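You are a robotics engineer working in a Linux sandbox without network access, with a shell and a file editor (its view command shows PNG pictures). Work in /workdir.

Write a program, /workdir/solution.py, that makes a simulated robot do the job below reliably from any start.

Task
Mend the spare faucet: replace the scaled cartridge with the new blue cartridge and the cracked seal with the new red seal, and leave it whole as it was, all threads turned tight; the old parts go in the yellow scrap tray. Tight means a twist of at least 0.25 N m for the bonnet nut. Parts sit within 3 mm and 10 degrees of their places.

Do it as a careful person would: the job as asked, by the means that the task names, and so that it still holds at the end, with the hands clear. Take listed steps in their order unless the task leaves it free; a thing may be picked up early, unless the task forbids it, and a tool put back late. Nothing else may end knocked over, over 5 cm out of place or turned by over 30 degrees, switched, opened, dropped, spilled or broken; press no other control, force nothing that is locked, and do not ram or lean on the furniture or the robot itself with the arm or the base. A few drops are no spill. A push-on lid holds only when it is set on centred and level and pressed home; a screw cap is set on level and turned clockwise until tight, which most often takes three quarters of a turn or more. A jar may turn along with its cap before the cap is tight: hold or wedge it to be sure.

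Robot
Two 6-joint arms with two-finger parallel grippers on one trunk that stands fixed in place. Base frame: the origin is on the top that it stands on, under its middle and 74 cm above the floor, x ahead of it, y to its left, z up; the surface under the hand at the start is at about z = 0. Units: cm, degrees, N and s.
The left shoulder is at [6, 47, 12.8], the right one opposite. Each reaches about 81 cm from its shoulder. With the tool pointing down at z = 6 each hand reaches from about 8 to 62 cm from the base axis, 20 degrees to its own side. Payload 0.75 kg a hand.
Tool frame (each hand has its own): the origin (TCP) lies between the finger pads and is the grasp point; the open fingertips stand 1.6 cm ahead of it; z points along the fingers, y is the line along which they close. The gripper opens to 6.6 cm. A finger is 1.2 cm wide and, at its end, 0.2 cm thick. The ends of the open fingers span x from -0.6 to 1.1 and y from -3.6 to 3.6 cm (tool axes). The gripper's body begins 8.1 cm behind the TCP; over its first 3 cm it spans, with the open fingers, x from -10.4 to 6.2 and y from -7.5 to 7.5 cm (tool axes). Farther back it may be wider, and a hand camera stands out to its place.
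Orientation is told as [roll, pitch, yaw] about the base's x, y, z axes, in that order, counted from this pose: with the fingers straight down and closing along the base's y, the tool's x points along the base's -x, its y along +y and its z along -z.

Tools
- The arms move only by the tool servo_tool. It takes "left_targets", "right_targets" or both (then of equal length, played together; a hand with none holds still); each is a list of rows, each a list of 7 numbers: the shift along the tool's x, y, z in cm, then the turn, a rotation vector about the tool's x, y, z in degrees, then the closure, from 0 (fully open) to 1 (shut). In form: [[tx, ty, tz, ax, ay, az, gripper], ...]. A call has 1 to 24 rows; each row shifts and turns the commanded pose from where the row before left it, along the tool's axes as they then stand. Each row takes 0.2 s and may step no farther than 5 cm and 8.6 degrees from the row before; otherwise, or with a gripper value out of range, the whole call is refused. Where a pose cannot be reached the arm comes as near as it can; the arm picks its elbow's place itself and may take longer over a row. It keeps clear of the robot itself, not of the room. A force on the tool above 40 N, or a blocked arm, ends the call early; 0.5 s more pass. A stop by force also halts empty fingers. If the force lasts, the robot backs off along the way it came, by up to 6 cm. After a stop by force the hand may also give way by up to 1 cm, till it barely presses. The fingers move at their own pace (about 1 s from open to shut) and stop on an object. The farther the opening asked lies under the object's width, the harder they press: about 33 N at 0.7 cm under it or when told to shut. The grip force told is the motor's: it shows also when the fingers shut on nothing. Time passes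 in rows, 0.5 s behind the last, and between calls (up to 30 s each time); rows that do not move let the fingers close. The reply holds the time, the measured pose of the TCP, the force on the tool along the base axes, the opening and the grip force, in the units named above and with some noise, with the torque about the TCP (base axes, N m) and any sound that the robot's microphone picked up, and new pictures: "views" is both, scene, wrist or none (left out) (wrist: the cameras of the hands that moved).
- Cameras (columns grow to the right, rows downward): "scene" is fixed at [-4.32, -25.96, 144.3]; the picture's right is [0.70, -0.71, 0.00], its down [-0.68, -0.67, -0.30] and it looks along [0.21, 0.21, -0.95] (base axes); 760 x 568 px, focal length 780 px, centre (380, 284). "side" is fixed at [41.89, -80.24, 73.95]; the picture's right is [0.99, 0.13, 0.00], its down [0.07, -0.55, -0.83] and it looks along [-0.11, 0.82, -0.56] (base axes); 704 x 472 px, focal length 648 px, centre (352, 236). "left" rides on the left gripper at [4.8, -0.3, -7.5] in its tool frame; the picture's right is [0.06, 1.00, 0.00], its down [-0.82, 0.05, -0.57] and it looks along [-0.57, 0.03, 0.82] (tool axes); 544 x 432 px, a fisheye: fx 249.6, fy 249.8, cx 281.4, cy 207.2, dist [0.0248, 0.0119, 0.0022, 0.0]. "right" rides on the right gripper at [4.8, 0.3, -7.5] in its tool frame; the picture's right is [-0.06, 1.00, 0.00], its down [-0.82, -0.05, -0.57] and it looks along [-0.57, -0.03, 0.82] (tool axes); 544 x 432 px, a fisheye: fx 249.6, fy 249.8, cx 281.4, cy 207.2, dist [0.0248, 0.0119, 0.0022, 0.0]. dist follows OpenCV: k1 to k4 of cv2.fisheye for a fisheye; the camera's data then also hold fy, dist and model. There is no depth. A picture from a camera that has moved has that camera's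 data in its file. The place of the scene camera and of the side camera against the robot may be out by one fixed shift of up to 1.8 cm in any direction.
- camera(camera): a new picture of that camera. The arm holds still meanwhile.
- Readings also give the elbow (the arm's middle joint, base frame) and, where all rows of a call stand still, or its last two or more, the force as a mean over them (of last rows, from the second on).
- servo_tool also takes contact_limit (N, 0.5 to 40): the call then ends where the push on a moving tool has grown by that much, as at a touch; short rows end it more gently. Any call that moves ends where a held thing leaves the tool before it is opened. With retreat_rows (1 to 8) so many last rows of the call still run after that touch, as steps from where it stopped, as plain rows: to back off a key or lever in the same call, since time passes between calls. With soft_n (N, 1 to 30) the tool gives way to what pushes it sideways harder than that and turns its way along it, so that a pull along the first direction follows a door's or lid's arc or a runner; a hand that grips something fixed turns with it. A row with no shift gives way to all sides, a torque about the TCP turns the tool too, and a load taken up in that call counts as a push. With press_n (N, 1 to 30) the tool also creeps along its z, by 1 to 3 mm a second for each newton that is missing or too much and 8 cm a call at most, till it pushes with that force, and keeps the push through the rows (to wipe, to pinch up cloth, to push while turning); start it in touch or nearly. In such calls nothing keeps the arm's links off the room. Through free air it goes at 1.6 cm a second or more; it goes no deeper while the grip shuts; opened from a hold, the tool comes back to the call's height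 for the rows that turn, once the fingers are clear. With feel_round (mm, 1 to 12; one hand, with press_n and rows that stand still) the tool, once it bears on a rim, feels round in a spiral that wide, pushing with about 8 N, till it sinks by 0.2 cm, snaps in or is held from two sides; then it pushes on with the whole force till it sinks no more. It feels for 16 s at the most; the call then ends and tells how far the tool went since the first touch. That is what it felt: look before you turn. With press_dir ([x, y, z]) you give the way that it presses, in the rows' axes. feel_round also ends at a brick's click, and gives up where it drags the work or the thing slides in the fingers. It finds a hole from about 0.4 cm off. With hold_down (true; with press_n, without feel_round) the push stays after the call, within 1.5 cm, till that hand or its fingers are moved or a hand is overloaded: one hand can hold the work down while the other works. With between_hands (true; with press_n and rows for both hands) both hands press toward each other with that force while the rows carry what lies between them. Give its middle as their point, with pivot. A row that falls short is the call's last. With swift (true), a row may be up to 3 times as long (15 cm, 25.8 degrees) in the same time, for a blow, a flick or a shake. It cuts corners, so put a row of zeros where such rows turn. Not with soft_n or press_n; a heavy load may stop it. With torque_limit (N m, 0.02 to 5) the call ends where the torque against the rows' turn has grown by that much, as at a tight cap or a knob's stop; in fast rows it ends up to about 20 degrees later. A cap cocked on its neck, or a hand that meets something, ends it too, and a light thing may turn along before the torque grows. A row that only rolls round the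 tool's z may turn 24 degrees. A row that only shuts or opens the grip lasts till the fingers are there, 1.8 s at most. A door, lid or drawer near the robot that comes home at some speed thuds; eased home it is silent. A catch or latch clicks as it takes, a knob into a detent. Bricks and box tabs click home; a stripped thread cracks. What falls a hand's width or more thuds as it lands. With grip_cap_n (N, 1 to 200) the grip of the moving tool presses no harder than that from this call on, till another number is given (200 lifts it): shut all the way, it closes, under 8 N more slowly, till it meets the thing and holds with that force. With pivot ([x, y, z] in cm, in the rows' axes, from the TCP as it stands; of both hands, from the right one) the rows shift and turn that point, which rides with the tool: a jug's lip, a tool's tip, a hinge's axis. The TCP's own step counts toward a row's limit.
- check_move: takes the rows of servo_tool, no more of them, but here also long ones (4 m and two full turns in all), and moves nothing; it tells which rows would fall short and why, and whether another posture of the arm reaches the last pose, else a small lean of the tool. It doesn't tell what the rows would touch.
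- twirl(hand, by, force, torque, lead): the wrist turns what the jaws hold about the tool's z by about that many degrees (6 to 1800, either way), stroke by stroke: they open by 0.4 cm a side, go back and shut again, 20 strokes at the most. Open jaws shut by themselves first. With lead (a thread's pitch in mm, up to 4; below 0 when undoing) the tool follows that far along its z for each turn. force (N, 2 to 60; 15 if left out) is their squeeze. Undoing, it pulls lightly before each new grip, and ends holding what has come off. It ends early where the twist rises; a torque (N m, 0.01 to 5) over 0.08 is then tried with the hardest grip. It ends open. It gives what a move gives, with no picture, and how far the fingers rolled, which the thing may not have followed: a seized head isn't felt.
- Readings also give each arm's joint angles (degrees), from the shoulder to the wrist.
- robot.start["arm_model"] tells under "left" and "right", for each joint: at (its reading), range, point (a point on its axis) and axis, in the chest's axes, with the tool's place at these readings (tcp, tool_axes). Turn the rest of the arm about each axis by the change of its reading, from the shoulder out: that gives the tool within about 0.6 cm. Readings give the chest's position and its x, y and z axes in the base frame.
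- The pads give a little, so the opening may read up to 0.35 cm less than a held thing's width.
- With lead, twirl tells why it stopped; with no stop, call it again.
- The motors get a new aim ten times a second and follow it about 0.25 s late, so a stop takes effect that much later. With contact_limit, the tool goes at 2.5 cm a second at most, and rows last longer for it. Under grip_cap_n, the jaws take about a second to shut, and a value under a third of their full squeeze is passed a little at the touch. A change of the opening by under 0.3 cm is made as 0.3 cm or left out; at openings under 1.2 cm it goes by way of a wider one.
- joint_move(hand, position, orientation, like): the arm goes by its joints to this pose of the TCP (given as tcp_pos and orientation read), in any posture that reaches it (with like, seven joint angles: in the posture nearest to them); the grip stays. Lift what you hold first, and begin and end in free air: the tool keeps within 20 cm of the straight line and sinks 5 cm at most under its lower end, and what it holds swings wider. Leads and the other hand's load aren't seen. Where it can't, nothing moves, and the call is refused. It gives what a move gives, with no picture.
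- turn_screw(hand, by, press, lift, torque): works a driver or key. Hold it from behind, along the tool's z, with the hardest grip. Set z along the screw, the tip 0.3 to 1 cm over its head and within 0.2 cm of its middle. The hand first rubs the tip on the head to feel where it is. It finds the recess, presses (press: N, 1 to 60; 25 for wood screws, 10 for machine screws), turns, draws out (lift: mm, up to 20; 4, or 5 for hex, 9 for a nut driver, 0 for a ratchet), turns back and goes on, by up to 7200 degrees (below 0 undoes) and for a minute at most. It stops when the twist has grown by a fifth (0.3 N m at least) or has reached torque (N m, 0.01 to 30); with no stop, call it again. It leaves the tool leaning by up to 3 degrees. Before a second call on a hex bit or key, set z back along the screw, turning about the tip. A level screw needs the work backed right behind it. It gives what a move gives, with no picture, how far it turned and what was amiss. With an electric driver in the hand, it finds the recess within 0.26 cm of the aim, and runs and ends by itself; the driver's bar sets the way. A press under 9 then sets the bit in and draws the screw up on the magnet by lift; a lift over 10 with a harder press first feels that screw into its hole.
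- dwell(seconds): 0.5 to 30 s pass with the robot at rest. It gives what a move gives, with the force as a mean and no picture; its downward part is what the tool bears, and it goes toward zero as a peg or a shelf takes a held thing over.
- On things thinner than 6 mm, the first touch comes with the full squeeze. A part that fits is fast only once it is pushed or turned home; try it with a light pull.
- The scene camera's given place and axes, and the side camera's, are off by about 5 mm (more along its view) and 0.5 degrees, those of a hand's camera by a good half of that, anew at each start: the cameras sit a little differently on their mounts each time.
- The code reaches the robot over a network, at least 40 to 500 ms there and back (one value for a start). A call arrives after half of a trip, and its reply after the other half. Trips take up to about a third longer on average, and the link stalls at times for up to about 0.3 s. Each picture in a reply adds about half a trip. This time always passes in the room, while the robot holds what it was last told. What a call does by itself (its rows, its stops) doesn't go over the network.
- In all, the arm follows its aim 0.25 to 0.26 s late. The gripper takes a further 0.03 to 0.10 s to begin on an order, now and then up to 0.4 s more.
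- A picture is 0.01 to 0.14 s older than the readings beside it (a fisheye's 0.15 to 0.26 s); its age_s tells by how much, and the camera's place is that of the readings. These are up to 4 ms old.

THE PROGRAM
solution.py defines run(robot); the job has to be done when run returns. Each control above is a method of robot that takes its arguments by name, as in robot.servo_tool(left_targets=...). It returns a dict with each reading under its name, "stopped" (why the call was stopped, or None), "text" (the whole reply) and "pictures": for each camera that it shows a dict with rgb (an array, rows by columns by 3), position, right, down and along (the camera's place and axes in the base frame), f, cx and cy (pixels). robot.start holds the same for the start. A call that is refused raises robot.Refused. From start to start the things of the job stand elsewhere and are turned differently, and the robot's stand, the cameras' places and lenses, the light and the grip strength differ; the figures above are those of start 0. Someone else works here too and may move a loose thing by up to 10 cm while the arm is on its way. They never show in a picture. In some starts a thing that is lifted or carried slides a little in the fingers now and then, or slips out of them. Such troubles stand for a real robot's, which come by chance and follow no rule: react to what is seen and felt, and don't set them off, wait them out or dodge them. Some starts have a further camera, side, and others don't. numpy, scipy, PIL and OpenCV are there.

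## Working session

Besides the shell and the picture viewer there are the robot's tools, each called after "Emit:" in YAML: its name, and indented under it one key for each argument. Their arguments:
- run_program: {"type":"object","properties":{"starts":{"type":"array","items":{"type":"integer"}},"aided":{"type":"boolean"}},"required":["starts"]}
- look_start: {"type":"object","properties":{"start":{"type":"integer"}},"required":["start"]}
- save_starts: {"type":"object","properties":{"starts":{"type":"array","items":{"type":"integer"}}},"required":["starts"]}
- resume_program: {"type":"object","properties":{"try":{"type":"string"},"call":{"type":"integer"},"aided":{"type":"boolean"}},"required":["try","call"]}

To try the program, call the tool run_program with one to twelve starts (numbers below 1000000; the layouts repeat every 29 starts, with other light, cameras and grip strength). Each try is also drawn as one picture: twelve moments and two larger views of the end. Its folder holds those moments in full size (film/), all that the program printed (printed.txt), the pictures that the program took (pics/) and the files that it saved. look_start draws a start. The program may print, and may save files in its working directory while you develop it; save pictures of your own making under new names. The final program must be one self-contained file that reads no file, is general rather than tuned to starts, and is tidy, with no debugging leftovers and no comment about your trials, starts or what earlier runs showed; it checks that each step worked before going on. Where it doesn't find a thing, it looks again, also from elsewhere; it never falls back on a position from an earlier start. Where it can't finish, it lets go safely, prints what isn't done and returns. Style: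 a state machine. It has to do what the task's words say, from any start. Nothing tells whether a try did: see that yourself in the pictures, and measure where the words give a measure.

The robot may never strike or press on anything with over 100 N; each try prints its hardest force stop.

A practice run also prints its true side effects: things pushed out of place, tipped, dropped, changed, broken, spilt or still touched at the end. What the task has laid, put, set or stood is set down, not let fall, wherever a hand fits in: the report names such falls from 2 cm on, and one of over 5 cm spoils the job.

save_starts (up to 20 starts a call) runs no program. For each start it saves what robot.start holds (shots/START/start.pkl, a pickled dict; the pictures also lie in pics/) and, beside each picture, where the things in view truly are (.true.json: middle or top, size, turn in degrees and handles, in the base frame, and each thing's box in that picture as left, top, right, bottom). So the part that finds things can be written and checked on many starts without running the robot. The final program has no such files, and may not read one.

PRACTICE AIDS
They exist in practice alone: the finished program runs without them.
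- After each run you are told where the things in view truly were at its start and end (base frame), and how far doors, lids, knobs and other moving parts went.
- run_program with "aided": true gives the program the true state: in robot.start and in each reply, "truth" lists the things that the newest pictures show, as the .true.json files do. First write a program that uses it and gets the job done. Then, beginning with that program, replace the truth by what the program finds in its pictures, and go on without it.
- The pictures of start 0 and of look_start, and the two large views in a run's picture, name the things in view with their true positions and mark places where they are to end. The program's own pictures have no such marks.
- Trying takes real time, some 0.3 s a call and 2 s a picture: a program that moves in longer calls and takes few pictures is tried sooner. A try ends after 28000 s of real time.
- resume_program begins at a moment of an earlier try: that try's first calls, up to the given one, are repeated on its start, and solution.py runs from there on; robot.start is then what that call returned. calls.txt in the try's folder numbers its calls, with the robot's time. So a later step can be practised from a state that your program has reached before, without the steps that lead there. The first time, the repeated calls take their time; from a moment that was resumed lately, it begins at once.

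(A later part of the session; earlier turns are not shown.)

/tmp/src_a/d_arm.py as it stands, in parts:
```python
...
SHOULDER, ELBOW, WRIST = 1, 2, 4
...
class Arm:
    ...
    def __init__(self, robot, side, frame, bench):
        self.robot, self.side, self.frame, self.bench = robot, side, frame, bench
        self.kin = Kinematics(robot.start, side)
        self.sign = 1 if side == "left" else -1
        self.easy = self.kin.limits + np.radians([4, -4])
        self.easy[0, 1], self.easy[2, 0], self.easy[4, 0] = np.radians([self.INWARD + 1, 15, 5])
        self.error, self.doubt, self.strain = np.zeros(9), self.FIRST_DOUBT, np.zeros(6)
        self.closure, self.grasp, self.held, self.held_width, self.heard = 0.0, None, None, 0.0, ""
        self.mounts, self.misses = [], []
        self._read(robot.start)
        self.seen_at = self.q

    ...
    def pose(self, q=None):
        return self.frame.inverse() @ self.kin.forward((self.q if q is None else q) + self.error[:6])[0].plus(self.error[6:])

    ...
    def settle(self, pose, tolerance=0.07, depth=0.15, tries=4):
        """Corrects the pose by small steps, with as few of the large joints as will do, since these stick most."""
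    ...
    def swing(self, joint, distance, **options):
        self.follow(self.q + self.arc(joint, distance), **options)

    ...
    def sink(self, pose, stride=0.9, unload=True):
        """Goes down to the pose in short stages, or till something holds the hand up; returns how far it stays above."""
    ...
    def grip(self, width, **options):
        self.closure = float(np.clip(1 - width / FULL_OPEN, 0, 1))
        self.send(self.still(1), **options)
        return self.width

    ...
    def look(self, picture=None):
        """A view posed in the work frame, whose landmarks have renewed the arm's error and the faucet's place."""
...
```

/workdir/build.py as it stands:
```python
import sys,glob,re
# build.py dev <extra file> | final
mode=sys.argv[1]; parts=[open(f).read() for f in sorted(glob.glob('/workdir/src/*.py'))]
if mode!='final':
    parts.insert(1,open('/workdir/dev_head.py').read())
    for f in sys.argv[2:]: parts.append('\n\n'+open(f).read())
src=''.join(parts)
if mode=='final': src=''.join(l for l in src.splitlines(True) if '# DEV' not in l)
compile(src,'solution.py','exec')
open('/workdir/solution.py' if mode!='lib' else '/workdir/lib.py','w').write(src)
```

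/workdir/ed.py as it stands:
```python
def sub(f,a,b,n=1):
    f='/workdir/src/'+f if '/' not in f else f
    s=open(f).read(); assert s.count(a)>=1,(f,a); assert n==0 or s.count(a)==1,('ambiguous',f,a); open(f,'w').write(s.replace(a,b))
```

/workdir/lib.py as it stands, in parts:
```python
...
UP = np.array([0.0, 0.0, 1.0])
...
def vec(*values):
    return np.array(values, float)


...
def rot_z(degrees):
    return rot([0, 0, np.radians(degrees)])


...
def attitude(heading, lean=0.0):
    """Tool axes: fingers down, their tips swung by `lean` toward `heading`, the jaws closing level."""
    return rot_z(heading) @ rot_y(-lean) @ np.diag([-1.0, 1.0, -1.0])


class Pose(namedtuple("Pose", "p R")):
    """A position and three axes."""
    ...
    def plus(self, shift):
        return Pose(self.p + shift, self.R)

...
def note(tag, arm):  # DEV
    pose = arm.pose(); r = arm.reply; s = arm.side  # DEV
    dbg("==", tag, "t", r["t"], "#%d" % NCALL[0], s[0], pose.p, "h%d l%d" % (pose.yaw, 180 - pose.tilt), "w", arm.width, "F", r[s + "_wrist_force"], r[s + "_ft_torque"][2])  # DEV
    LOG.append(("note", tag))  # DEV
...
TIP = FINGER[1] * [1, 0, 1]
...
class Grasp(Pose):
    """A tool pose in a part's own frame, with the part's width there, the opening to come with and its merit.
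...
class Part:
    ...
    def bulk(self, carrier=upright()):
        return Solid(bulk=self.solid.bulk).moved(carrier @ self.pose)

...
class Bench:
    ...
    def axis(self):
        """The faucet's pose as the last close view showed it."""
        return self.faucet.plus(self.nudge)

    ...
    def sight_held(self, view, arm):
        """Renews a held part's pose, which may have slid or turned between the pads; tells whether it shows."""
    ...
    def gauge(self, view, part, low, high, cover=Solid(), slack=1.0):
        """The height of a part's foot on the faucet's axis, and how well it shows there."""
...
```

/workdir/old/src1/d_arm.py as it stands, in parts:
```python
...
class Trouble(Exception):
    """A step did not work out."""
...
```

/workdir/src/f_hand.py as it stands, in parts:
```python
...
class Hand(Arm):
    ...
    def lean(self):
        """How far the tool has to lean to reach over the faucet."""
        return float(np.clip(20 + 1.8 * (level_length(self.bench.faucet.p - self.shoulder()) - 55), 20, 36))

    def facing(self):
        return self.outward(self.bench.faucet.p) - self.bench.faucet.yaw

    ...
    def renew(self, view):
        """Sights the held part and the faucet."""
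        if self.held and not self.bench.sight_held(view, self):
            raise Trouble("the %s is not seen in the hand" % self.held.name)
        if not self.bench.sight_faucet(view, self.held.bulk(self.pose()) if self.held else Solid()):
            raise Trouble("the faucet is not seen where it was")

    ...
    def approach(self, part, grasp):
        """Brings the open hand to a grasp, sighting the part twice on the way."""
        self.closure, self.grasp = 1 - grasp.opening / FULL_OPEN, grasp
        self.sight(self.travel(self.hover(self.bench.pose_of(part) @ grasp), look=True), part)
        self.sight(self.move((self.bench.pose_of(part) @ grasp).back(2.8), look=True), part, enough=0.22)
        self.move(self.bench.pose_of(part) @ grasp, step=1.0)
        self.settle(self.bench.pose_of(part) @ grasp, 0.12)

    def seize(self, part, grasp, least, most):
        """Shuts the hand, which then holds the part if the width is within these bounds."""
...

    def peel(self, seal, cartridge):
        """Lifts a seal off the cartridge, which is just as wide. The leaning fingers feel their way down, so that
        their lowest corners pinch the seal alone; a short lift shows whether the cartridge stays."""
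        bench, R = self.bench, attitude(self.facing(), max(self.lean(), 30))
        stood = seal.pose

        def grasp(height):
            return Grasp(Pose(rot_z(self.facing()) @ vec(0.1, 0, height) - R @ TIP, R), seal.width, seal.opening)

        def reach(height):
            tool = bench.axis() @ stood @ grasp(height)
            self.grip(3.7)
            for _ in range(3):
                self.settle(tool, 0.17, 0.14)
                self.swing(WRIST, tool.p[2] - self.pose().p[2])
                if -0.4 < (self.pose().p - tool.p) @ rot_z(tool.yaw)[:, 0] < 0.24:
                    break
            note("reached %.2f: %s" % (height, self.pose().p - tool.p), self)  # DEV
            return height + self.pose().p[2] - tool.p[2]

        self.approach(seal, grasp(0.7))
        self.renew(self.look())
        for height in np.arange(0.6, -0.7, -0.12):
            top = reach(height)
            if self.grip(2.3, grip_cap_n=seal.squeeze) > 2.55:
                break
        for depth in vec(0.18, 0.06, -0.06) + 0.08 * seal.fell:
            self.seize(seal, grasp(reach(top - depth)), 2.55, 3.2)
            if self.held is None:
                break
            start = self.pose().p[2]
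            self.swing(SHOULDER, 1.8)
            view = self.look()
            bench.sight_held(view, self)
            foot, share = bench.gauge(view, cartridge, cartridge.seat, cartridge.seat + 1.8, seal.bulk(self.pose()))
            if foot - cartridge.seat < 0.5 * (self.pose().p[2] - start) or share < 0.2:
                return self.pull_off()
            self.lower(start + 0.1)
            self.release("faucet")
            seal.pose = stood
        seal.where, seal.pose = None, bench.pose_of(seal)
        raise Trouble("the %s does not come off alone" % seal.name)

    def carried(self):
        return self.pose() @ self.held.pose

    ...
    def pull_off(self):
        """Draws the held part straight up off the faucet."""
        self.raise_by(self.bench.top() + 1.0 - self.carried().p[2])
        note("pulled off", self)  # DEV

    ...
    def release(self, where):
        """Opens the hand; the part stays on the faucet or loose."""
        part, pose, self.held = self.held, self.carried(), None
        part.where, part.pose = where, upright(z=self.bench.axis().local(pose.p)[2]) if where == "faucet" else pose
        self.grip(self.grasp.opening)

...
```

```bash
cd /workdir; cat sec.sh; . ./sec.sh; sec 021_start347 scrap_seal 1 170 | head -120; cat t51.py
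```

```text
sec () 
{ 
    awk -v s="$2" -v n="$3" '/^######/{on=($2==s && (n==0 || $3==n))} on' runs/$1/dbg.txt | grep -v "marks\|check \|mount" | cut -c1-${4:-190}
}
###### scrap_seal 1 t 158.8 #83
  faucet 0.67 [-0.01  0.02] 0.3 shift [-0.01 -0.04 -0.07] T [0. 0.] 0
  faucet 0.60 [0.   0.01] 0.2 shift [-0.01  0.01 -0.04] T [0. 0.] 0
  settle [-0.08  0.04 -0.25] [ 0.29  0.21 -0.04]
  settle [ 0.02 -0.02 -0.15] [-0.05 -0.29  0.04]
  settled [ 0.02 -0.02 -0.15]
  faucet 0.53 [0.01 0.03] 0.1 shift [-0.03  0.02 -0.  ] T [0. 0.] 0
  settle [-0.01 -0.04 -0.22] [-0.24 -0.2  -0.13]
  settle [-0.07  0.02  0.09] [-0.42 -0.27 -0.13]
  settled [-0.07  0.02  0.09]
== reached 0.60: [ 0.12 -0.16  0.03] t 173.4 #92 l [ 0.14 -0.16 14.73] h-62 l30 w 3.7 F [0.9, -1.7, 0.5] 0.02
  settle [-0.14  0.24 -0.2 ] [ 0.36 -0.06 -0.37]
  settle [ 0.04 -0.03 -0.03] [-0.58 -0.43  0.01]
  settled [ 0.04 -0.03 -0.03]
== reached 0.48: [-0.09  0.14 -0.07] t 178.2 #96 l [-0.07  0.14 14.51] h-63 l28 w 3.74 F [2.2, -3.7, 0.2] 0.03
  settle [ 0.69  0.09 -0.12] [-1.18 -0.55  1.05]
  settle [-0.55 -0.25  0.03] [ 0.09 -0.18 -1.16]
  settle [-0.44 -0.27  0.03] [-0.21  0.   -0.42]
  settle [-0.33  0.02 -0.12] [ 0.69 -0.16  0.76]
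  settled [ 0.02 -0.06  0.05]
== reached 0.36: [-0.02 -0.02 -0.  ] t 185.6 #103 l [ 0.   -0.02 14.46] h-62 l29 w 3.74 F [-0.5, 0.5, -0.9] 0.02
  settle [ 0.    0.09 -0.25] [ 0.35 -0.06 -0.07]
  settle [-0.03 -0.07 -0.  ] [-0.3  -0.04 -0.02]
  settled [-0.03 -0.07 -0.  ]
== reached 0.24: [ 0.01  0.14 -0.07] t 190.4 #107 l [ 0.03  0.14 14.28] h-62 l29 w 3.74 F [0.6, -2.4, 0.5] -0.03
  settle [-0.05 -0.09 -0.25] [-0.24 -0.2  -0.22]
  settle [-0.02  0.08 -0.26] [-0.18 -0.07  0.23]
  settle [-0.13 -0.07 -0.12] [-0.58 -0.15 -0.22]
  settled [-0.13 -0.07 -0.12]
== reached -0.01: [0.01 0.24 0.05] t 195.9 #112 l [ 0.03  0.24 14.14] h-62 l28 w 3.7 F [0.8, -0.2, -2.2] 0.03
== seized cracked seal t 197.5 #113 l [-0.02  0.22 14.15] h-62 l28 w 2.96 F [3.0, -5.5, 0.8] 0.0
  held cracked seal 0.35 [ 0.15 -0.07 14.37] tilt 0.9 slid [-0.06 -0.01 -0.03] T [ 0.1  0.  14.4] 3/3
  gauge scaled cartridge 0.49 [ 0.07 -0.   10.57] tilt 1.1 T [ 0.15 -0.11 10.5 ] 2/2
  lower [ 0.03  0.17 16.17] 1.92
  lower [ 0.02  0.12 15.97] 1.72
  lower [ 0.05  0.05 15.68] 1.43
  lower [ 0.07  0.03 15.46] 1.21
  lower [ 0.07 -0.01 15.24] 0.99
  lower [ 0.07 -0.1  15.17] 0.92
  lower [ 0.06 -0.11 15.14] 0.89
  settle [-0.11  0.14 -0.71] [ 0.07  0.23 -0.01]
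  settle [ 0.01 -0.02  0.06] [ 0.07  0.22 -0.09]
  settled [ 0.01 -0.02  0.06]
== reached 0.11: [-0.05  0.02 -0.1 ] t 211.0 #126 l [-0.04  0.   14.12] h-62 l30 w 3.85 F [-1.1, 1.9, -2.4] 0.01
== seized cracked seal t 212.5 #127 l [-0.02 -0.04 14.17] h-62 l30 w 2.96 F [-0.1, 1.0, 0.4] 0.03
  held cracked seal 0.31 [-0.13  0.04 14.34] tilt 1.9 slid [ 0.02 -0.01  0.02] T [-0.1  0.  14.3] 0/26
  gauge scaled cartridge 0.56 [-0.03 -0.02 10.44] tilt 0.7 T [-0.15  0.1  10.5 ] 0/2
  lower [-0.15  0.09 16.22] 1.95
  lower [-0.1   0.06 16.18] 1.91
  lower [-0.11  0.03 16.04] 1.77
  lower [-0.09 -0.02 16.02] 1.75
  lower [-0.11 -0.04 15.7 ] 1.43
  lower [-0.1  -0.07 15.31] 1.04
  lower [-0.08 -0.06 15.02] 0.75
  settle [ 0.02  0.04 -0.32] [0.42 0.71 0.33]
  settle [-0.01  0.01 -0.18] [ 0.12  0.39 -0.17]
  settle [ 0.05  0.1  -0.11] [ 0.35  0.1  -0.27]
  settled [ 0.05  0.1  -0.11]
== reached 0.23: [-0.14  0.1  -0.14] t 226.8 #141 l [-0.14  0.09 14.2 ] h-62 l29 w 3.85 F [0.6, -0.9, -2.2] 0.01
== seized cracked seal t 228.4 #142 l [-0.1   0.17 14.21] h-62 l29 w 2.92 F [3.5, -5.1, 1.0] 0.02
  held cracked seal 0.31 [ 0.1  -0.11 14.69] tilt 1.5 slid [-0.13  0.01 -0.05] T [ 0.1 -0.2 14.6] -3/24
  gauge scaled cartridge 0.59 [ 0.04 -0.07 10.81] tilt 1.9 T [ 0.15 -0.09 10.8 ] -4/2
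  lower [-0.03  0.12 16.5 ] 2.19
  lower [-0.02  0.09 16.21] 1.90
  lower [-0.01  0.07 15.85] 1.54
  lower [-0.02  0.02 15.61] 1.30
  lower [-0.    0.03 15.36] 1.05
  lower [-0.01  0.03 15.18] 0.88
  lower [ 0.01  0.   15.01] 0.70
TROUBLE scrap_seal the cracked seal does not come off alone
import glob,re,numpy as np
for f in sorted(glob.glob('runs/0[12]*_start*/dbg.txt')):
    run=f.split('/')[1]
    if int(run[:3])<14: continue
    L=open(f).read().splitlines(); on=False; out=[]; seq=[]
    for l in L:
        if l.startswith('######'):
            on='scrap_seal' in l
        if not on: continue
        m=re.match(r'== reached (\S+): \[(.*?)\] .* l \[(.*?)\] h(-?\d+) l(\d+)',l)
        if m:
            d=np.array(m[2].split(),float); h=np.radians(float(m[4])); seq.append('%.2f(%+.1f)'%(float(m[1])+d[2],d[0]*np.cos(h)+d[1]*np.sin(h))); z=float(m[3].split()[2])
        m=re.match(r'== seized cracked seal .* l \[(.*?)\] h.* w (\S+)',l)
        if m and seq: seq.append('S%+.2f w%s'%(float(m[1].split()[2])-z,m[2])); first=True
        m=re.match(r'  held cracked seal (\S+) .* slid \[(.*?)\]',l)
        if m and seq and seq[-1].startswith('S'): seq.append('slid[%s]'%' '.join(m[2].split()[::2]))
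        m=re.match(r'  gauge scaled cartridge \S+ .* T \[(.*?)\]',l)
        if m and seq: seq.append('CART' if float(m[1].split()[2])>9 else 'ok')
        if l.startswith('FELL'): seq.append('inj')
        if l.startswith('TROUBLE'): seq.append('T:'+l.split('seal')[-1][:12])
    if seq: print(run[:3],run[9:],' '.join(seq)[:260])
```

```bash
cd /workdir; python3 t51.py | cut -c1-200; grep -n "CARTRIDGE\|^SEAL\|^LEVER\|^FINGER\|^BODY\|^TRAY\|^DOME\|^NUT\|^LUG" src/*.py | head -20 | cut -c1-260
```

```text
014 32 0.63(+0.3) 0.44(-0.1) 0.39(-0.0) 0.27(+0.2) 0.04(-0.3) S+0.05 w2.91 slid[-0.02 -0.02] CART 0.21(-0.1) S+0.03 w2.88 slid[0.07 -0.02] ok
014 33 0.54(-0.2) 0.52(-0.2) 0.35(+0.0) 0.14(-0.3) S-0.06 w2.89 slid[-0.06 -0.04] ok
014 36 0.65(-0.1) 0.51(+0.1) 0.30(-0.1) 0.22(+0.3) S+0.00 w2.9 slid[-0.07 -0.03] ok
014 39 0.55(-0.2) 0.53(-0.1) 0.43(+0.1) 0.30(-0.1) 0.19(-0.3) S-0.07 w2.88 slid[-0.16 -0.06] ok
014 41 0.60(-0.1) 0.50(+0.2) 0.44(-0.1) 0.23(+0.1) 0.06(-0.1) S+0.02 w2.9 slid[-0.02 -0.] ok T: slipped fro T: T: is not wher T: T: T: T: does not co
014 42 0.53(-0.1) 0.50(-0.3) 0.33(-0.5) 0.20(-0.2) S-0.08 w2.9 slid[-0.18 -0.06] ok
014 43 0.71(+0.3) 0.43(-0.3) 0.39(-0.0) 0.20(-0.4) S+0.02 w2.9 slid[0.02 -0.05] ok
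014 47 0.61(-0.0) 0.52(-0.1) 0.29(-0.1) 0.16(-0.0) S-0.04 w2.88 slid[-0.07 -0.05] ok
014 48 0.57(-0.1) 0.46(-0.4) 0.36(-0.1) 0.15(-0.0) S+0.03 w2.9 slid[-0.02 -0.02] ok
014 50 0.50(-0.3) 0.51(+0.4) 0.41(+0.2) 0.03(-0.3) -0.11(+0.1) S-0.02 w2.92 slid[-0.17 -0.07] CART 0.00(+0.2) S+0.05 w2.88 slid[0.02 -0.04] ok
014 53 0.63(+0.3) 0.50(-0.1) 0.31(-0.0) 0.09(-0.3) S+0.05 w2.92 slid[-0.18 -0.06] ok
014 56 0.63(-0.0) 0.51(-0.0) 0.34(+0.0) 0.19(+0.2) -0.12(-0.4) S+0.09 w2.9 slid[-0.01 -0.01] ok
016 205 0.72(+0.1) 0.48(+0.2) 0.44(+0.0) 0.37(+0.3) S+0.14 w2.07 T: does not co 0.59(-0.0) 0.52(-0.2) 0.34(-0.2) 0.21(+0.2) S+0.03 w2.88 slid[-0.1 -0.05]
016 207 0.70(+0.1) 0.49(-0.2) 0.34(+0.0) 0.25(-0.1) S-0.02 w2.86 slid[-0.12 -0.02]
016 211 0.63(+0.1) 0.46(-0.2) 0.41(-0.0) 0.14(+0.2) -0.05(+0.0) S+0.01 w2.92 slid[-0.09 -0.02] 0.11(+0.4) S+0.03 w2.88 slid[0.02 -0.03]
016 215 0.64(+0.2) 0.45(-0.0) 0.32(+0.4) S+0.20 w1.57 T: does not co 0.57(-0.1) 0.53(+0.3) 0.34(-0.1) 0.12(+0.2) S+0.15 w2.81 slid[0.27 0.03]
016 216 0.63(-0.1) 0.47(-0.2) 0.38(+0.2) 0.11(-0.3) S+0.01 w2.91 slid[0.03 -0.02]
016 219 0.67(+0.1) 0.53(-0.2) 0.41(-0.1) 0.24(+0.0) 0.06(-0.0) S+0.02 w2.9 slid[-0.02 -0.04]
019 290 0.65(-0.1) 0.39(-0.1) 0.42(-0.2) 0.28(+0.2) S+0.10 w2.89 slid[0.02 -0.02] ok T: slipped fro 0.58(-0.3) 0.23(-0.2) S-0.03 w2.89 slid[-0.15 -0.07] ok
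019 291 0.75(+0.2) 0.28(-0.3) 0.13(-0.1) S-0.01 w2.89 slid[-0.09 -0.02] ok
019 292 0.64(+0.1) 0.49(-0.2) 0.33(-0.1) 0.18(+0.0) S+0.04 w2.9 slid[0.07 -0.] ok T: slipped fro S-11.28 w1.94 slid[0.14 0.04]
019 293 0.57(-0.1) 0.38(-0.0) 0.40(+0.2) 0.26(-0.1) 0.06(-0.1) S-0.01 w2.9 slid[-0.16 -0.04] ok inj T: slipped fro S-10.48 w1.96 slid[-0.14 0.19]
019 294 0.64(+0.2) 0.41(-0.2) 0.26(+0.1) S+0.04 w2.89 slid[0.11 0.01] ok
019 296 0.51(-0.2) 0.43(+0.2) 0.29(-0.0) 0.18(-0.2) S-0.01 w2.96 slid[-0.02 -0.03] ok
019 299 0.64(-0.1) 0.47(+0.2) 0.30(-0.2) 0.14(-0.3) S+0.00 w2.9 slid[-0.08 -0.04] ok
019 300 0.71(+0.1) 0.43(+0.1) 0.35(-0.1) 0.06(-0.4) S-0.01 w2.91 slid[-0.07 -0.03] ok
019 303 0.57(-0.2) 0.41(-0.2) 0.11(-0.1) S+0.02 w2.9 slid[-0.09 -0.07] CART 0.44(+0.1) S-0.09 w2.9 slid[-0.06 -0.05] ok
019 304 0.48(-0.1) 0.35(-0.2) 0.18(-0.1) S+0.00 w2.89 slid[-0.09 -0.02] ok
019 307 0.62(-0.4) 0.42(-0.0) 0.33(+0.0) S+0.02 w2.89 slid[0.03 -0.04] ok
019 310 0.59(+0.1) 0.46(-0.2) 0.35(-0.4) 0.19(-0.0) S+0.01 w2.9 slid[-0. -0.02] ok inj T: slipped fro S-8.46 w2.1 slid[0.36 -0.03]
020 324 0.58(-0.1) 0.45(-0.2) 0.40(+0.0) 0.34(-0.2) S-0.09 w2.87 slid[-0.14 -0.04] ok
020 326 0.60(+0.1) 0.49(+0.1) 0.36(+0.2) 0.21(-0.2) S+0.00 w2.89 slid[-0.05 -0.04] ok T: slipped fro S-11.19 w0.34 slid[-0.18 -0.05]
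020 330 0.60(-0.2) 0.62(-0.3) 0.45(+0.0) 0.25(+0.1) 0.00(+0.0) S+0.04 w2.89 slid[0.05 -0.04] ok
020 334 0.61(+0.1) 0.48(-0.1) 0.35(-0.1) S-0.01 w2.86 slid[-0.25 -0.05] ok
020 337 0.60(-0.1) 0.47(-0.1) 0.38(+0.2) S+0.08 w2.9 slid[-0.09 -0.08] ok
020 338 0.54(+0.2) 0.46(+0.1) 0.45(+0.0) 0.20(-0.2) -0.03(+0.2) S+0.05 w2.88 slid[0.04 -0.02] ok inj T: slipped fro S-8.26 w1.99 slid[-0.02 0.01]
020 340 0.61(-0.1) 0.43(-0.0) S+0.11 w1.8 T: does not co 0.61(-0.2) 0.51(+0.1) 0.40(-0.1) 0.17(-0.1) S-0.08 w2.9 slid[-0.09 -0.06] ok
020 341 0.59(-0.1) 0.54(-0.2) 0.36(+0.0) 0.26(-0.2) 0.09(+0.1) S+0.04 w2.9 slid[-0.07 -0.03] ok T: slipped fro S-11.03 w1.96 slid[0.15 0.]
020 342 0.62(+0.1) 0.40(-0.1) 0.35(-0.3) 0.40(+0.0) 0.07(-0.2) -0.10(+0.2) S+0.11 w2.88 slid[0.15 0.01] ok
020 344 0.60(-0.1) 0.48(-0.1) 0.26(+0.1) 0.18(-0.2) -0.08(-0.3) S+0.14 w2.92 slid[0.06 0.04] ok
020 345 0.52(-0.3) 0.39(-0.3) 0.33(+0.0) 0.24(-0.3) 0.02(-0.0) S+0.06 w2.9 slid[0.03 -0.01] ok
020 347 0.56(-0.2) 0.39(-0.2) 0.21(+0.0) S+0.04 w2.89 slid[0.07 -0.02] ok
021 324 0.69(-0.2) 0.41(-0.1) 0.30(-0.2) 0.21(+0.1) S-0.08 w2.89 slid[-0.15 -0.03] ok
021 326 0.64(+0.2) 0.54(+0.2) 0.34(-0.2) 0.16(+0.0) S+0.02 w2.89 slid[-0. -0.02] ok
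021 330 0.58(+0.1) 0.49(-0.0) 0.29(+0.0) 0.11(-0.1) S+0.13 w2.88 slid[0.11 0.02] ok
021 334 0.52(-0.3) 0.50(-0.2) 0.35(-0.0) 0.16(-0.0) S-0.01 w2.9 slid[-0.05 -0.02] ok
021 337 0.63(+0.1) 0.52(-0.2) 0.41(-0.2) 0.32(+0.0) 0.28(-0.1) S+0.04 w2.86 slid[-0.07 -0.02] ok
021 340 0.53(-0.2) 0.48(+0.0) 0.37(-0.3) 0.25(-0.1) 0.12(+0.2) S+0.02 w2.88 slid[0.09 -0.03] ok
021 341 0.59(-0.1) 0.45(-0.0) 0.18(+0.0) S+0.06 w2.9 slid[0.01 -0.04] ok
021 342 0.48(-0.2) 0.38(-0.3) 0.20(-0.1) S+0.05 w2.88 slid[0.03 -0.01] ok
021 345 0.56(-0.3) 0.51(+0.1) 0.35(-0.2) 0.23(+0.2) S+0.02 w2.88 slid[-0.1 -0.08] ok
021 347 0.63(+0.2) 0.41(-0.2) 0.36(+0.0) 0.17(-0.1) 0.04(-0.2) S+0.01 w2.96 slid[-0.06 -0.03] CART 0.01(-0.0) S+0.05 w2.96 slid[0.02 0.02] CART 0.09(-0.2) S+0.01 w2.92 slid[-0.13 -0.05] CART T: does n
src/a_base.py:184:FINGER = np.array([[1.108, 1.6, -0.501], [0.876, 0.0, 1.614], [-0.161, 0.0, 1.617], [-0.722, 0.052, -1.141]])
src/b_solids.py:160:NUT = turned((2.27, 0, 1), (2.27, 2.7, 1), (1.14, 2.7, 1), (1.14, 0, 0), bore=1.93)
src/b_solids.py:161:DOME = turned((2.64, 0, 1), (2.64, 3.42, 0), (1.81, 4.21, 0), (1.24, 4.21, 1), (1.24, 0, 0), bore=2.4)
src/b_solids.py:162:SEAL = turned((1.51, 0, 1), (1.51, 0.4, 1), (1.03, 0.4, 1), (1.03, 0, 0))
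src/b_solids.py:163:LEVER = (turned((1.48, 0, 1), (1.48, 2.1, 0), (1.21, 2.4, 1), (0, 2.4, 0)) + block(-0.45, 0.45, -0.45, 0.45, 0, 0.02)
src/b_solids.py:165:CARTRIDGE = (turned((1.51, 0, 1), (1.51, 3.79, 1), (0, 3.79, 0)) + turned((0.96, 3.79, 1), (0.96, 4.93, 1), (0, 4.93, 0))
src/b_solids.py:167:LUG = block(1.4, 1.81, -0.28, 0.28, 2.05, 3.04, spacing=0.1)
src/b_solids.py:168:BODY = (turned((3.39, 3.7, 1), (3.39, 4.0, 1), (0, 4.0, 0)) + turned((2.64, 4.0, 1), (2.64, 9.89, 1), (0, 9.89, 0))
src/b_solids.py:171:TRAY = block(-4.9, 4.9, -6.37, 6.37, 0, 2.5)
src/d_arm.py:7:FINGERTIPS = grid([-0.2, 0.9], [-4.0, 4.0], [1.6])
src/e_bench.py:6:TRAY_INSIDE, UNDER_SPOUT = (-4.5, 4.5, -6.0, 6.0, 0.4), (-9.6, 0.0, -1.6, 1.6, 7.0)
src/e_bench.py:46:        self.tint, self.grey = {SEAL: redness, CARTRIDGE: blueness}.get(solid), solid in (SEAL, LEVER) and not new
src/e_bench.py:68:        resting, leaning = {CARTRIDGE: ([0, 90], [65, 90, 115]), SEAL: ([0], [20, 50, 80])}.get(self.solid, ([0, 90, 180], [30, 70, 110, 150]))
src/e_bench.py:83:        if self.solid is CARTRIDGE and self.fallen():
src/e_bench.py:108:        for grasp in grasps * (self.solid in (LEVER, CARTRIDGE)):
src/e_bench.py:159:        self.old_cartridge = Part("scaled cartridge", CARTRIDGE, 0.9, 6.6, 8.45, symmetry=90)
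src/e_bench.py:160:        self.cartridge = Part("new cartridge", CARTRIDGE, 0.9, 6.6, 8.45, 8.85, 11.3, symmetry=90, new=True)
src/e_bench.py:267:        cover = self.faucet_bulk() + Solid(bulk=CARTRIDGE.bulk).moved(pose)
src/f_hand.py:32:        headings = {LEVER: [0], CARTRIDGE: [-90 * self.sign]}.get(part.solid, self.facing() + np.arange(0, 360, 15))
src/g_job.py:166:            if part.solid is CARTRIDGE and not fallen:
```

```bash
cd /workdir; cat > e10.py <<'EOF'
from ed import sub
s=open('src/f_hand.py').read()
a=s.index('    def peel(self'); b=s.index('    def carried(self)')
new='''    def peel(self, seal, cartridge):
        """Lifts a seal off the cartridge, which is just as wide. The leaning fingers feel their way down to the seal's top, so
        that their lowest corners pinch the seal alone. A short lift shows whether the cartridge stays; if it comes
        along it is put back, and the next grip is made higher."""
        bench, R, stood = self.bench, attitude(self.facing(), max(self.lean(), 30)), seal.pose

        def grasp(height):
            return Grasp(Pose(rot_z(self.facing()) @ vec(0.1, 0, height) - R @ TIP, R), seal.width, seal.opening)

        def reach(height, tolerance):
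            tool = bench.axis() @ stood @ grasp(height)
            self.grip(3.7)
            for _ in range(4):
                self.settle(tool, 0.17, 0.14)
                self.swing(WRIST, tool.p[2] - self.pose().p[2])
                outward, _, upward = (self.pose().p - tool.p) @ rot_z(tool.yaw)
                if -0.4 < outward < 0.24 and abs(upward) < tolerance:
                    break
            note("reached %.2f: %s" % (height, self.pose().p - tool.p), self)  # DEV
            return height + upward

        self.approach(seal, grasp(0.7))
        self.renew(self.look())
        felt = [0.72]
        for height in np.arange(0.6, -0.7, -0.12):
            felt.append(reach(height, 0.15))
            if self.grip(2.3, grip_cap_n=seal.squeeze) > 2.55:
                break
        top = np.mean(felt[-2:])
        self.seize(seal, grasp(reach(min(top / 2, top - 0.12) + self.pinch_shift, 0.06)), 2.55, 3.2)
        if self.held:
            tool = self.pose()
            self.swing(SHOULDER, 1.3)
            view = self.look()
            bench.sight_held(view, self)
            foot, share = bench.gauge(view, cartridge, cartridge.seat, cartridge.seat + 1.8, seal.bulk(self.pose()))
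            if foot - cartridge.seat < 0.5 * (self.pose().p[2] - tool.p[2]) or share < 0.2:
                self.pinch_shift -= 0.05
                return self.pull_off()
            self.sink(tool.plus(-0.2 * UP), 0.7)
            self.release("faucet")
            self.pinch_shift += 0.12
        else:
            self.pinch_shift -= 0.09
        seal.where, seal.pose = None, bench.axis() @ stood
        raise Trouble("the %s does not come off alone" % seal.name)

'''
open('src/f_hand.py','w').write(s[:a]+new+s[b:])
sub('d_arm.py','self.mounts, self.misses = [], []','self.mounts, self.misses, self.pinch_shift = [], [], 0.0')
EOF
PYTHONPATH=. python3 e10.py; grep -n "fell" src/*.py | cut -c1-170
```

```text
src/e_bench.py:40:    `fell` tells that it left the hand without being set down, and `beyond` names a hand that did not get at it."""
src/e_bench.py:52:        self.up, self.detour, self.wanted, self.fell, self.beyond, self.misfits = UP, False, [], False, None, 0
src/f_hand.py:190:            part.up, part.detour, part.wanted, part.fell = pose.R[2], False, [], True
src/f_hand.py:340:        part.fell = False
src/f_hand.py:342:            part.fell = True
src/g_job.py:117:        """Sees to it that a part which is off the faucet ends in the tray. One that fell there is set down anew."""
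src/g_job.py:119:        if part.where == "loose" and (part.fell or not self.bench.scrapped(part)):
src/g_job.py:120:            grasp, part.fell = hand.choose_grasp(part, part.any_grasps()), False
```

```bash
cd /workdir; cat > e10.py <<'EOF'
from ed import sub
sub('f_hand.py','''                self.pinch_shift -= 0.05
''','')
sub('f_hand.py','''        top = np.mean(felt[-2:])
        self.seize(seal, grasp(reach(min(top / 2, top - 0.12) + self.pinch_shift, 0.06)), 2.55, 3.2)
''','''        top = np.mean(felt[-2:])
        self.seize(seal, grasp(reach(min(top / 2, top - 0.12) + self.pinch_shift - 0.05 * seal.fell, 0.06)), 2.55, 3.2)
''')
sub('f_hand.py','''            self.pinch_shift += 0.12
''','''            self.pinch_shift, seal.fell = self.pinch_shift + 0.12, False
''')
EOF
PYTHONPATH=. python3 e10.py; . ./sec.sh; grep -n "TROUBLE\|FELL\|^######" runs/021_start334/dbg.txt | cut -c1-160 | sed -n 1,70p
```

```text
1:###### survey 1 t 0 #0
15:###### lever_off 1 t 2.6 #2
42:###### dome_off 1 t 23.9 #18
70:###### undo_nut 1 t 48.2 #34
112:###### nut_off 1 t 120.4 #66
137:###### scrap_seal 1 t 143.1 #82
189:###### scrap_cartridge 1 t 187.7 #121
220:###### fit_cartridge 1 t 214.1 #140
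289:FELL ('new cartridge', 'fit_cartridge', 'near', 0.7) [-0.31 -0.44 20.28] 0.0
290:TROUBLE fit_cartridge the new cartridge slipped from the hand
291:###### fit_cartridge 2 t 276.3 #175
329:TROUBLE fit_cartridge the new cartridge does not come down on its spot
330:###### fit_cartridge 3 t 311.6 #200
338:TROUBLE fit_cartridge the new cartridge does not come down on its spot
339:###### fit_cartridge 4 t 324.3 #207
347:TROUBLE fit_cartridge the new cartridge does not come down on its spot
348:###### fit_cartridge 5 t 334.4 #214
355:TROUBLE fit_cartridge the new cartridge does not come down on its spot
356:###### fit_cartridge 6 t 345.3 #219
363:TROUBLE fit_cartridge the new cartridge does not come down on its spot
364:###### fit_cartridge 7 t 353.1 #224
371:TROUBLE fit_cartridge the new cartridge does not come down on its spot
372:###### fit_cartridge 8 t 361.7 #229
380:TROUBLE fit_cartridge the new cartridge does not come down on its spot
381:###### fit_cartridge 9 t 371.2 #235
388:TROUBLE fit_cartridge the new cartridge does not come down on its spot
389:###### fit_cartridge 10 t 379.8 #240
515:###### fit_seal 1 t 487.5 #314
570:###### nut_on 1 t 520.3 #340
576:TROUBLE nut_on the bonnet nut is not where it was
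577:###### nut_on 2 t 529.7 #344
637:###### tighten_nut 1 t 581.0 #373
702:###### dome_on 1 t 683.4 #419
760:###### lever_on 1 t 727.7 #450
820:###### check 1 t 770.9 #481
```

```bash
cd /workdir; sed -n 285,420p runs/021_start334/dbg.txt | grep -v "marks\|check \|mount" | cut -c1-200
```

```text
  held new cartridge 0.68 [-1.67 -3.94 12.33] tilt 0.9 slid [ 0.03  0.   -0.05] T [-1.55 -3.9  12.4 ] 1/2
  faucet 0.53 [-0.07 -0.02] -0.2 shift [ 0.02  0.09 -0.03] T [0. 0.] 0
  settle [-0.15  0.27  0.23] [ 0.88  0.2  -0.49]
  settled [-0.15  0.27  0.23]
FELL ('new cartridge', 'fit_cartridge', 'near', 0.7) [-0.31 -0.44 20.28] 0.0
TROUBLE fit_cartridge the new cartridge slipped from the hand
###### fit_cartridge 2 t 276.3 #175
== find new cartridge t 277.5 #176 r [-0.26 -0.43 20.25] h89 l36 w 2.21 F [1.2, 0.6, 1.6] 0.06
  faucet 0.52 [-0.02 -0.01] -0.1 shift [-0.04  0.02 -0.04] T [0. 0.] 0
  gauge new cartridge 0.21 [-0.11 -0.21  8.34] tilt 5.2 T [ 0.66  2.15 10.2 ] 20/74
  chose 5 of 45 room 6.4 twist 0
  SEARCH new cartridge 4 1 0.00 [-0.3  -0.31 16.91] 0/0 False T [ 0.66  2.15 10.2 ] 20/74
  chose 5 of 45 room 9.9 twist 0
  SEARCH new cartridge 4 1 0.39 [ 0.43  1.47 12.86] -106/98 1 T [ 0.66  2.15 10.2 ] 20/74
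  chose 8 of 45 room 9.9 twist 7
  SEARCH new cartridge 4 2 0.43 [-0.04 -0.36 13.58] -110/77 True T [ 0.66  2.15 10.2 ] 20/74
  chose 7 of 576 room 1.4 twist 12
  loose new cartridge 0.38 [-0.73 -2.32 12.99] -112/78 moved [-0.17 -0.08 -0.15] T [ 0.66  2.15 10.2 ] 20/74
  loose new cartridge 0.39 [-0.61 -2.24 12.71] -111/78 moved [ 0.11  0.09 -0.28] T [ 0.66  2.15 10.2 ] 20/74
  settle [-0.11 -0.09 -0.54] [-0.1   0.23  0.39]
  settle [-0.03 -0.14 -0.54] [-0.13  0.05 -0.2 ]
  settle [-0.02  0.04 -0.34] [ 0.27 -0.28  0.01]
  settle [ 0.01 -0.17 -0.1 ] [-0.14 -0.32 -0.52]
  settled [-0.14 -0.04  0.03]
== seized new cartridge t 297.7 #192 r [ 0.05 -0.22 13.98] h72 l28 w 2.88 F [2.3, 4.6, 0.8] -0.03
  held new cartridge 0.62 [-0.46 -2.45 17.88] tilt 109.7 slid [-0.79  0.04 -1.7 ] T [ 0.98  2.21 13.6 ] 37/76
  chose 9 of 1432 room 1.6 twist 43
  held new cartridge 0.68 [ -8.91 -19.19   9.53] tilt 89.6 slid [0.01 0.   0.01] T [ -9.33 -14.08   6.  ] 33/56
  settle [-0.21 -0.32 -0.63] [-0.66  0.39  0.2 ]
  settle [-0.24 -0.34 -0.63] [-0.42 -0.18  0.13]
  settled [-0.21 -0.39 -0.63]
  sink [-0.18 -0.38 -0.65]
TROUBLE fit_cartridge the new cartridge does not come down on its spot
###### fit_cartridge 3 t 311.6 #200
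  chose 591 of 1384 room 1.5 twist 43
  held new cartridge 0.58 [  1.21 -25.88   9.65] tilt 90.2 slid [-0.01 -0.02  0.14] T [  5.99 -24.4    6.1 ] -41/62
  settle [-0.14 -0.29 -0.39] [-0.39  0.86 -0.61]
  settle [-0.08 -0.13 -0.45] [-0.48  0.35  0.09]
  settled [ 0.05  0.03 -0.42]
  sink [-0.02 -0.08 -0.61]
TROUBLE fit_cartridge the new cartridge does not come down on its spot
###### fit_cartridge 4 t 324.3 #207
  chose 1004 of 1316 room 1.6 twist 42
  held new cartridge 0.58 [  7.47 -27.5    9.07] tilt 90.7 slid [-0.09  0.02  0.3 ] T [ 12.09 -26.7    5.9 ] -41/71
  settle [ 0.01 -0.41 -0.23] [-0.71 -0.   -0.23]
  settle [ 0.07 -0.29 -0.24] [ 0.14  0.11 -0.24]
  settled [ 0.08 -0.04 -0.23]
  sink [-0.1  -0.13 -0.63]
TROUBLE fit_cartridge the new cartridge does not come down on its spot
###### fit_cartridge 5 t 334.4 #214
  chose 442 of 1277 room 1.5 twist 42
  held new cartridge 0.48 [  1.2  -20.37   9.54] tilt 89.9 slid [0.   0.   0.01] T [  1.87 -15.58   6.4 ] 31/70
  settle [-0.13  0.07 -0.24] [-0.07  0.22 -0.03]
  settled [-0.13  0.07 -0.24]
  sink [-0.31 -0.12 -0.61]
TROUBLE fit_cartridge the new cartridge does not come down on its spot
###### fit_cartridge 6 t 345.3 #219
  chose 698 of 1141 room 1.5 twist 41
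  held new cartridge 0.57 [  7.11 -21.63   9.45] tilt 88.4 slid [-0.01  0.01  0.14] T [  8.26 -16.96   6.4 ] 25/70
  settle [ 0.11 -0.19 -0.15] [0.07 0.31 0.12]
  settled [ 0.11 -0.19 -0.15]
  sink [ 0.08 -0.19 -0.64]
TROUBLE fit_cartridge the new cartridge does not come down on its spot
###### fit_cartridge 7 t 353.1 #224
  chose 146 of 1002 room 1.1 twist 43
  held new cartridge 0.51 [ -4.53 -20.49   9.76] tilt 89.7 slid [-0.01  0.01  0.03] T [ -4.32 -15.79   6.7 ] 37/71
  settle [-0.21 -0.01 -0.15] [-0.17  0.25  0.5 ]
  settled [-0.21 -0.01 -0.15]
  sink [-0.22 -0.05 -0.68]
TROUBLE fit_cartridge the new cartridge does not come down on its spot
###### fit_cartridge 8 t 361.7 #229
  chose 655 of 915 room 1.9 twist 39
  held new cartridge 0.50 [ 10.13 -16.13   8.62] tilt 86.3 slid [-0.06  0.01  0.52] T [ 11.07 -11.88   5.9 ] 30/72
  settle [ 0.31 -0.43 -0.18] [-0.24  0.08  0.06]
  settle [ 0.09 -0.17  0.05] [0.57 0.48 0.63]
  settled [ 0.09 -0.17  0.05]
  sink [ 0.1  -0.03 -0.63]
TROUBLE fit_cartridge the new cartridge does not come down on its spot
###### fit_cartridge 9 t 371.2 #235
  chose 9 of 803 room 0.9 twist 46
  held new cartridge 0.46 [ -8.98 -27.63   9.83] tilt 89.6 slid [-0.01 -0.02  0.01] T [ -8.81 -23.3    6.9 ] 44/76
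  settle [ 0.03 -0.1  -0.1 ] [-0.01 -0.07  0.08]
  settled [ 0.03 -0.1  -0.1 ]
  sink [-0.08 -0.31 -0.5 ]
TROUBLE fit_cartridge the new cartridge does not come down on its spot
###### fit_cartridge 10 t 379.8 #240
  chose 651 of 793 room 1.2 twist 40
  held new cartridge 0.60 [ 11.43 -24.02   8.74] tilt 85.0 slid [-0.1  -0.    0.72] T [ 12.68 -20.48   6.5 ] 34/79
  settle [ 0.09 -0.1  -0.24] [ 0.26  0.7  -0.46]
  settled [ 0.09 -0.1  -0.24]
  sink [-0.11  0.17  0.06]
  sink [-0.2   0.05 -0.56]
== down new cartridge t 389.5 #246 r [ 11.93 -23.59   3.88] h69 l39 w 2.83 F [-3.5, -2.1, -4.5] -0.15
  loose new cartridge 0.45 [ 11.72 -24.51   2.47] -112/89 moved [0.14 0.   0.09] T [ 13.15 -20.94   0.5 ] 69/90
  chose 7 of 576 room 2.0 twist 34
  loose new cartridge 0.46 [ 11.6  -24.56   2.43] -112/89 moved [-0.12 -0.06 -0.04] T [ 13.15 -20.94   0.5 ] 69/90
  loose new cartridge 0.41 [ 11.57 -24.76   2.58] -113/89 moved [-0.03 -0.19  0.15] T [ 13.15 -20.94   0.5 ] 69/90
  settle [ 0.09 -0.07 -0.1 ] [-0.1  -0.42  0.33]
  settled [ 0.09 -0.07 -0.1 ]
== seized new cartridge t 398.0 #253 r [ 12.4  -22.61   3.56] h66 l29 w 3.18 F [-8.4, -4.5, 2.1] -0.06
  held new cartridge 0.41 [ 11.46 -24.26   5.05] tilt 87.2 slid [-0.22  0.07  0.72] T [ 12.85 -21.04   3.4 ] 70/90
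  chose 403 of 798 room 0.3 twist 129
  held new cartridge 0.43 [  3.97 -19.09   9.08] tilt 90.3 slid [-0.02  0.07 -0.01] T [  4.93 -22.17   7.  ] -61/93
  settle [-0.16 -0.08 -0.07] [-0.59  0.16 -0.23]
  settled [-0.16 -0.08 -0.07]
  sink [ 0.12 -0.12  0.  ]
  sink [ 0.13 -0.07 -0.22]
  sink [ 0.12 -0.05 -0.28]
== down new cartridge t 411.4 #261 r [  4.07 -20.95   3.71] h-72 l27 w 3.18 F [5.2, 7.1, -3.1] 0.0
  loose new cartridge 0.51 [  3.59 -19.15   2.27] -251/90 moved [-0.1   0.14 -0.11] T [  4.65 -22.26   0.5 ] -71/90
  chose 0 of 2 room 0.4 twist 80
```

```bash
cd /workdir; grep -n "FELL" runs/021_start338/dbg.txt; awk '/FELL/{on=1} on' runs/021_start338/dbg.txt | grep -v "marks\|check \|mount\|settle" | cut -c1-190 | head -90
```

```text
35:FELL ('lever', 'lever_off', 'away', 2.5) [-0.69  2.25 18.86] 0.0
FELL ('lever', 'lever_off', 'away', 2.5) [-0.69  2.25 18.86] 0.0
TROUBLE lever_off the lever slipped from the hand
###### lever_off 2 t 19.3 #13
== find lever t 20.7 #14 l [-0.69  2.26 18.87] h-18 l16 w 4.26 F [4.7, -13.9, 3.0] 0.02
  faucet 0.68 [0.   0.04] 0.1 shift [-0.01 -0.02 -0.01] T [0. 0.] 0
  gauge lever 0.13 [-0.19  0.19 14.94] tilt 2.9 T [-19.52  12.9   -0.2 ] 143/178
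  chose 0 of 45 room 2.4 twist 0
  SEARCH lever 4 1 0.20 [-0.91  4.13  6.42] -111/116 1 T [-19.52  12.9   -0.2 ] 143/178
  chose 0 of 45 room 8.7 twist 0
  SEARCH lever 4 1 0.29 [-2.96  3.   14.4 ] 12/51 1 T [-19.52  12.9   -0.2 ] 143/178
  chose 3 of 45 room 9.9 twist 6
  SEARCH lever 4 2 0.20 [-2.73  2.79 16.93] -191/111 1 T [-19.52  12.9   -0.2 ] 143/178
  chose 0 of 45 room 7.9 twist 46
  SEARCH lever 18 1 0.63 [-16.46  10.64   0.85] -217/178 0 T [-19.52  12.9   -0.2 ] 143/178
  chose 6 of 45 room 8.9 twist 44
  SEARCH lever 4 1 0.59 [-16.5   10.44   0.79] -215/178 0 T [-19.52  12.9   -0.2 ] 143/178
  chose 5 of 45 room 6.3 twist 86
  SEARCH lever 4 2 0.61 [-16.57  10.42   0.73] -216/178 0 T [-19.52  12.9   -0.2 ] 143/178
  chose 37 of 960 room 0.4 twist 94
  loose lever 0.73 [-14.59   8.94   2.27] -217/179 moved [-0.01 -0.04 -0.04] T [-19.52  12.9   -0.2 ] 143/178
  loose lever 0.75 [-14.41   9.04   2.12] -217/179 moved [ 0.19  0.09 -0.14] T [-19.52  12.9   -0.2 ] 143/178
== seized lever t 70.3 #33 l [-13.95   9.15   2.44] h23 l15 w 2.02 F [0.2, 0.0, 5.7] -0.01
TROUBLE lever_off the lever was missed
###### lever_off 3 t 72.3 #35
== find lever t 72.3 #35 l [-12.98   9.69   6.34] h23 l15 w 3.92 F [0.1, 0.0, -6.4] 0.1
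  chose 6 of 45 room 8.7 twist 44
  SEARCH lever 4 1 0.52 [-16.17  11.65   0.78] -246/178 0 T [-17.58  15.32  -0.2 ] 112/178
  chose 5 of 45 room 7.3 twist 86
  SEARCH lever 4 2 0.60 [-16.26  11.57   0.65] -247/179 0 T [-17.58  15.32  -0.2 ] 112/178
  chose 103 of 960 room 0.6 twist 62
  loose lever 0.61 [-15.2    9.34   2.15] -247/178 moved [ 0.11  0.05 -0.05] T [-17.58  15.32  -0.2 ] 112/178
  loose lever 0.51 [-15.12   9.36   2.03] -246/178 moved [ 0.08  0.02 -0.11] T [-17.58  15.32  -0.2 ] 112/178
== seized lever t 96.0 #49 l [-15.16   9.19   2.71] h-126 l28 w 2.04 F [-0.2, 1.6, 7.7] -0.09
TROUBLE lever_off the lever was missed
###### lever_off 4 t 98.0 #51
== find lever t 98.0 #51 l [-13.93  10.84   6.33] h-126 l29 w 3.95 F [-0.3, -3.8, -5.7] 0.15
  chose 6 of 45 room 9.5 twist 45
  SEARCH lever 4 1 0.62 [-17.07  11.5    0.84] -219/179 0 T [-20.01  14.12  -0.2 ] 140/178
  chose 25 of 960 room 0.9 twist 115
  loose lever 0.62 [-15.2   10.16   2.31] -218/178 moved [-0.05  0.21 -0.1 ] T [-20.01  14.12  -0.2 ] 140/178
  loose lever 0.62 [-15.07  10.15   2.26] -219/178 moved [ 0.13 -0.01 -0.05] T [-20.01  14.12  -0.2 ] 140/178
== seized lever t 116.5 #63 l [-14.57  10.37   2.61] h50 l31 w 2.02 F [3.1, -7.0, 2.0] -0.13
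TROUBLE lever_off the lever was missed
###### lever_off 5 t 118.5 #65
== find lever t 118.5 #65 l [-13.15  11.85   6.33] h50 l31 w 3.92 F [-0.2, -0.5, -6.9] 0.16
  chose 6 of 45 room 9.5 twist 45
  SEARCH lever 4 1 0.61 [-17.45  11.95   0.87] -219/179 0 T [-20.31  14.42  -0.2 ] 140/178
  chose 107 of 960 room 2.2 twist 31
  loose lever 0.58 [-15.24  10.3    2.45] -219/179 moved [ 0.31 -0.1   0.02] T [-20.31  14.42  -0.2 ] 140/178
  loose lever 0.46 [-15.13  10.21   2.4 ] -219/179 moved [ 0.11 -0.09 -0.05] T [-20.31  14.42  -0.2 ] 140/178
== seized lever t 135.1 #74 l [-14.95  10.4    2.81] h-99 l42 w 2.66 F [0.6, -0.4, -0.6] -0.17
  held lever 0.45 [-15.31   9.98  11.04] tilt 153.0 slid [0.38 0.03 0.65] T [-21.3   12.15   9.1 ] 170/174
TROUBLE lever_off there is no room to set the lever down
###### lever_off 6 t 138.6 #75
TROUBLE lever_off there is no room to set the lever down
###### lever_off 7 t 138.6 #75
TROUBLE lever_off there is no room to set the lever down
###### lever_off 8 t 138.6 #75
TROUBLE lever_off there is no room to set the lever down
###### lever_off 9 t 138.6 #75
TROUBLE lever_off there is no room to set the lever down
###### lever_off 10 t 138.6 #75
TROUBLE lever_off there is no room to set the lever down
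  sink [-0.13  0.16 -0.09]
  sink [-0.17  0.24 -0.12]
  sink [-0.07  0.13 -0.12]
  sink [-0.06  0.31 -0.59]
  sink [-0.14  0.59 -1.  ]
```

```bash
cd /workdir; cat v1.py; python3 build.py lib; python3 v1.py 021_start338 62 136 12
```

```text
from lg import *
import sys
run=sys.argv[1]; a,b=float(sys.argv[2]),float(sys.argv[3]); n=int(sys.argv[4]) if len(sys.argv)>4 else 9
st,log=load(run)
items=[("t%.0f %s"%(i["t"],s),p["rgb"]) for state,s,p,i in looks(log) if a<=i["t"]<=b][:n]
sheet(items,3,0.9)
```

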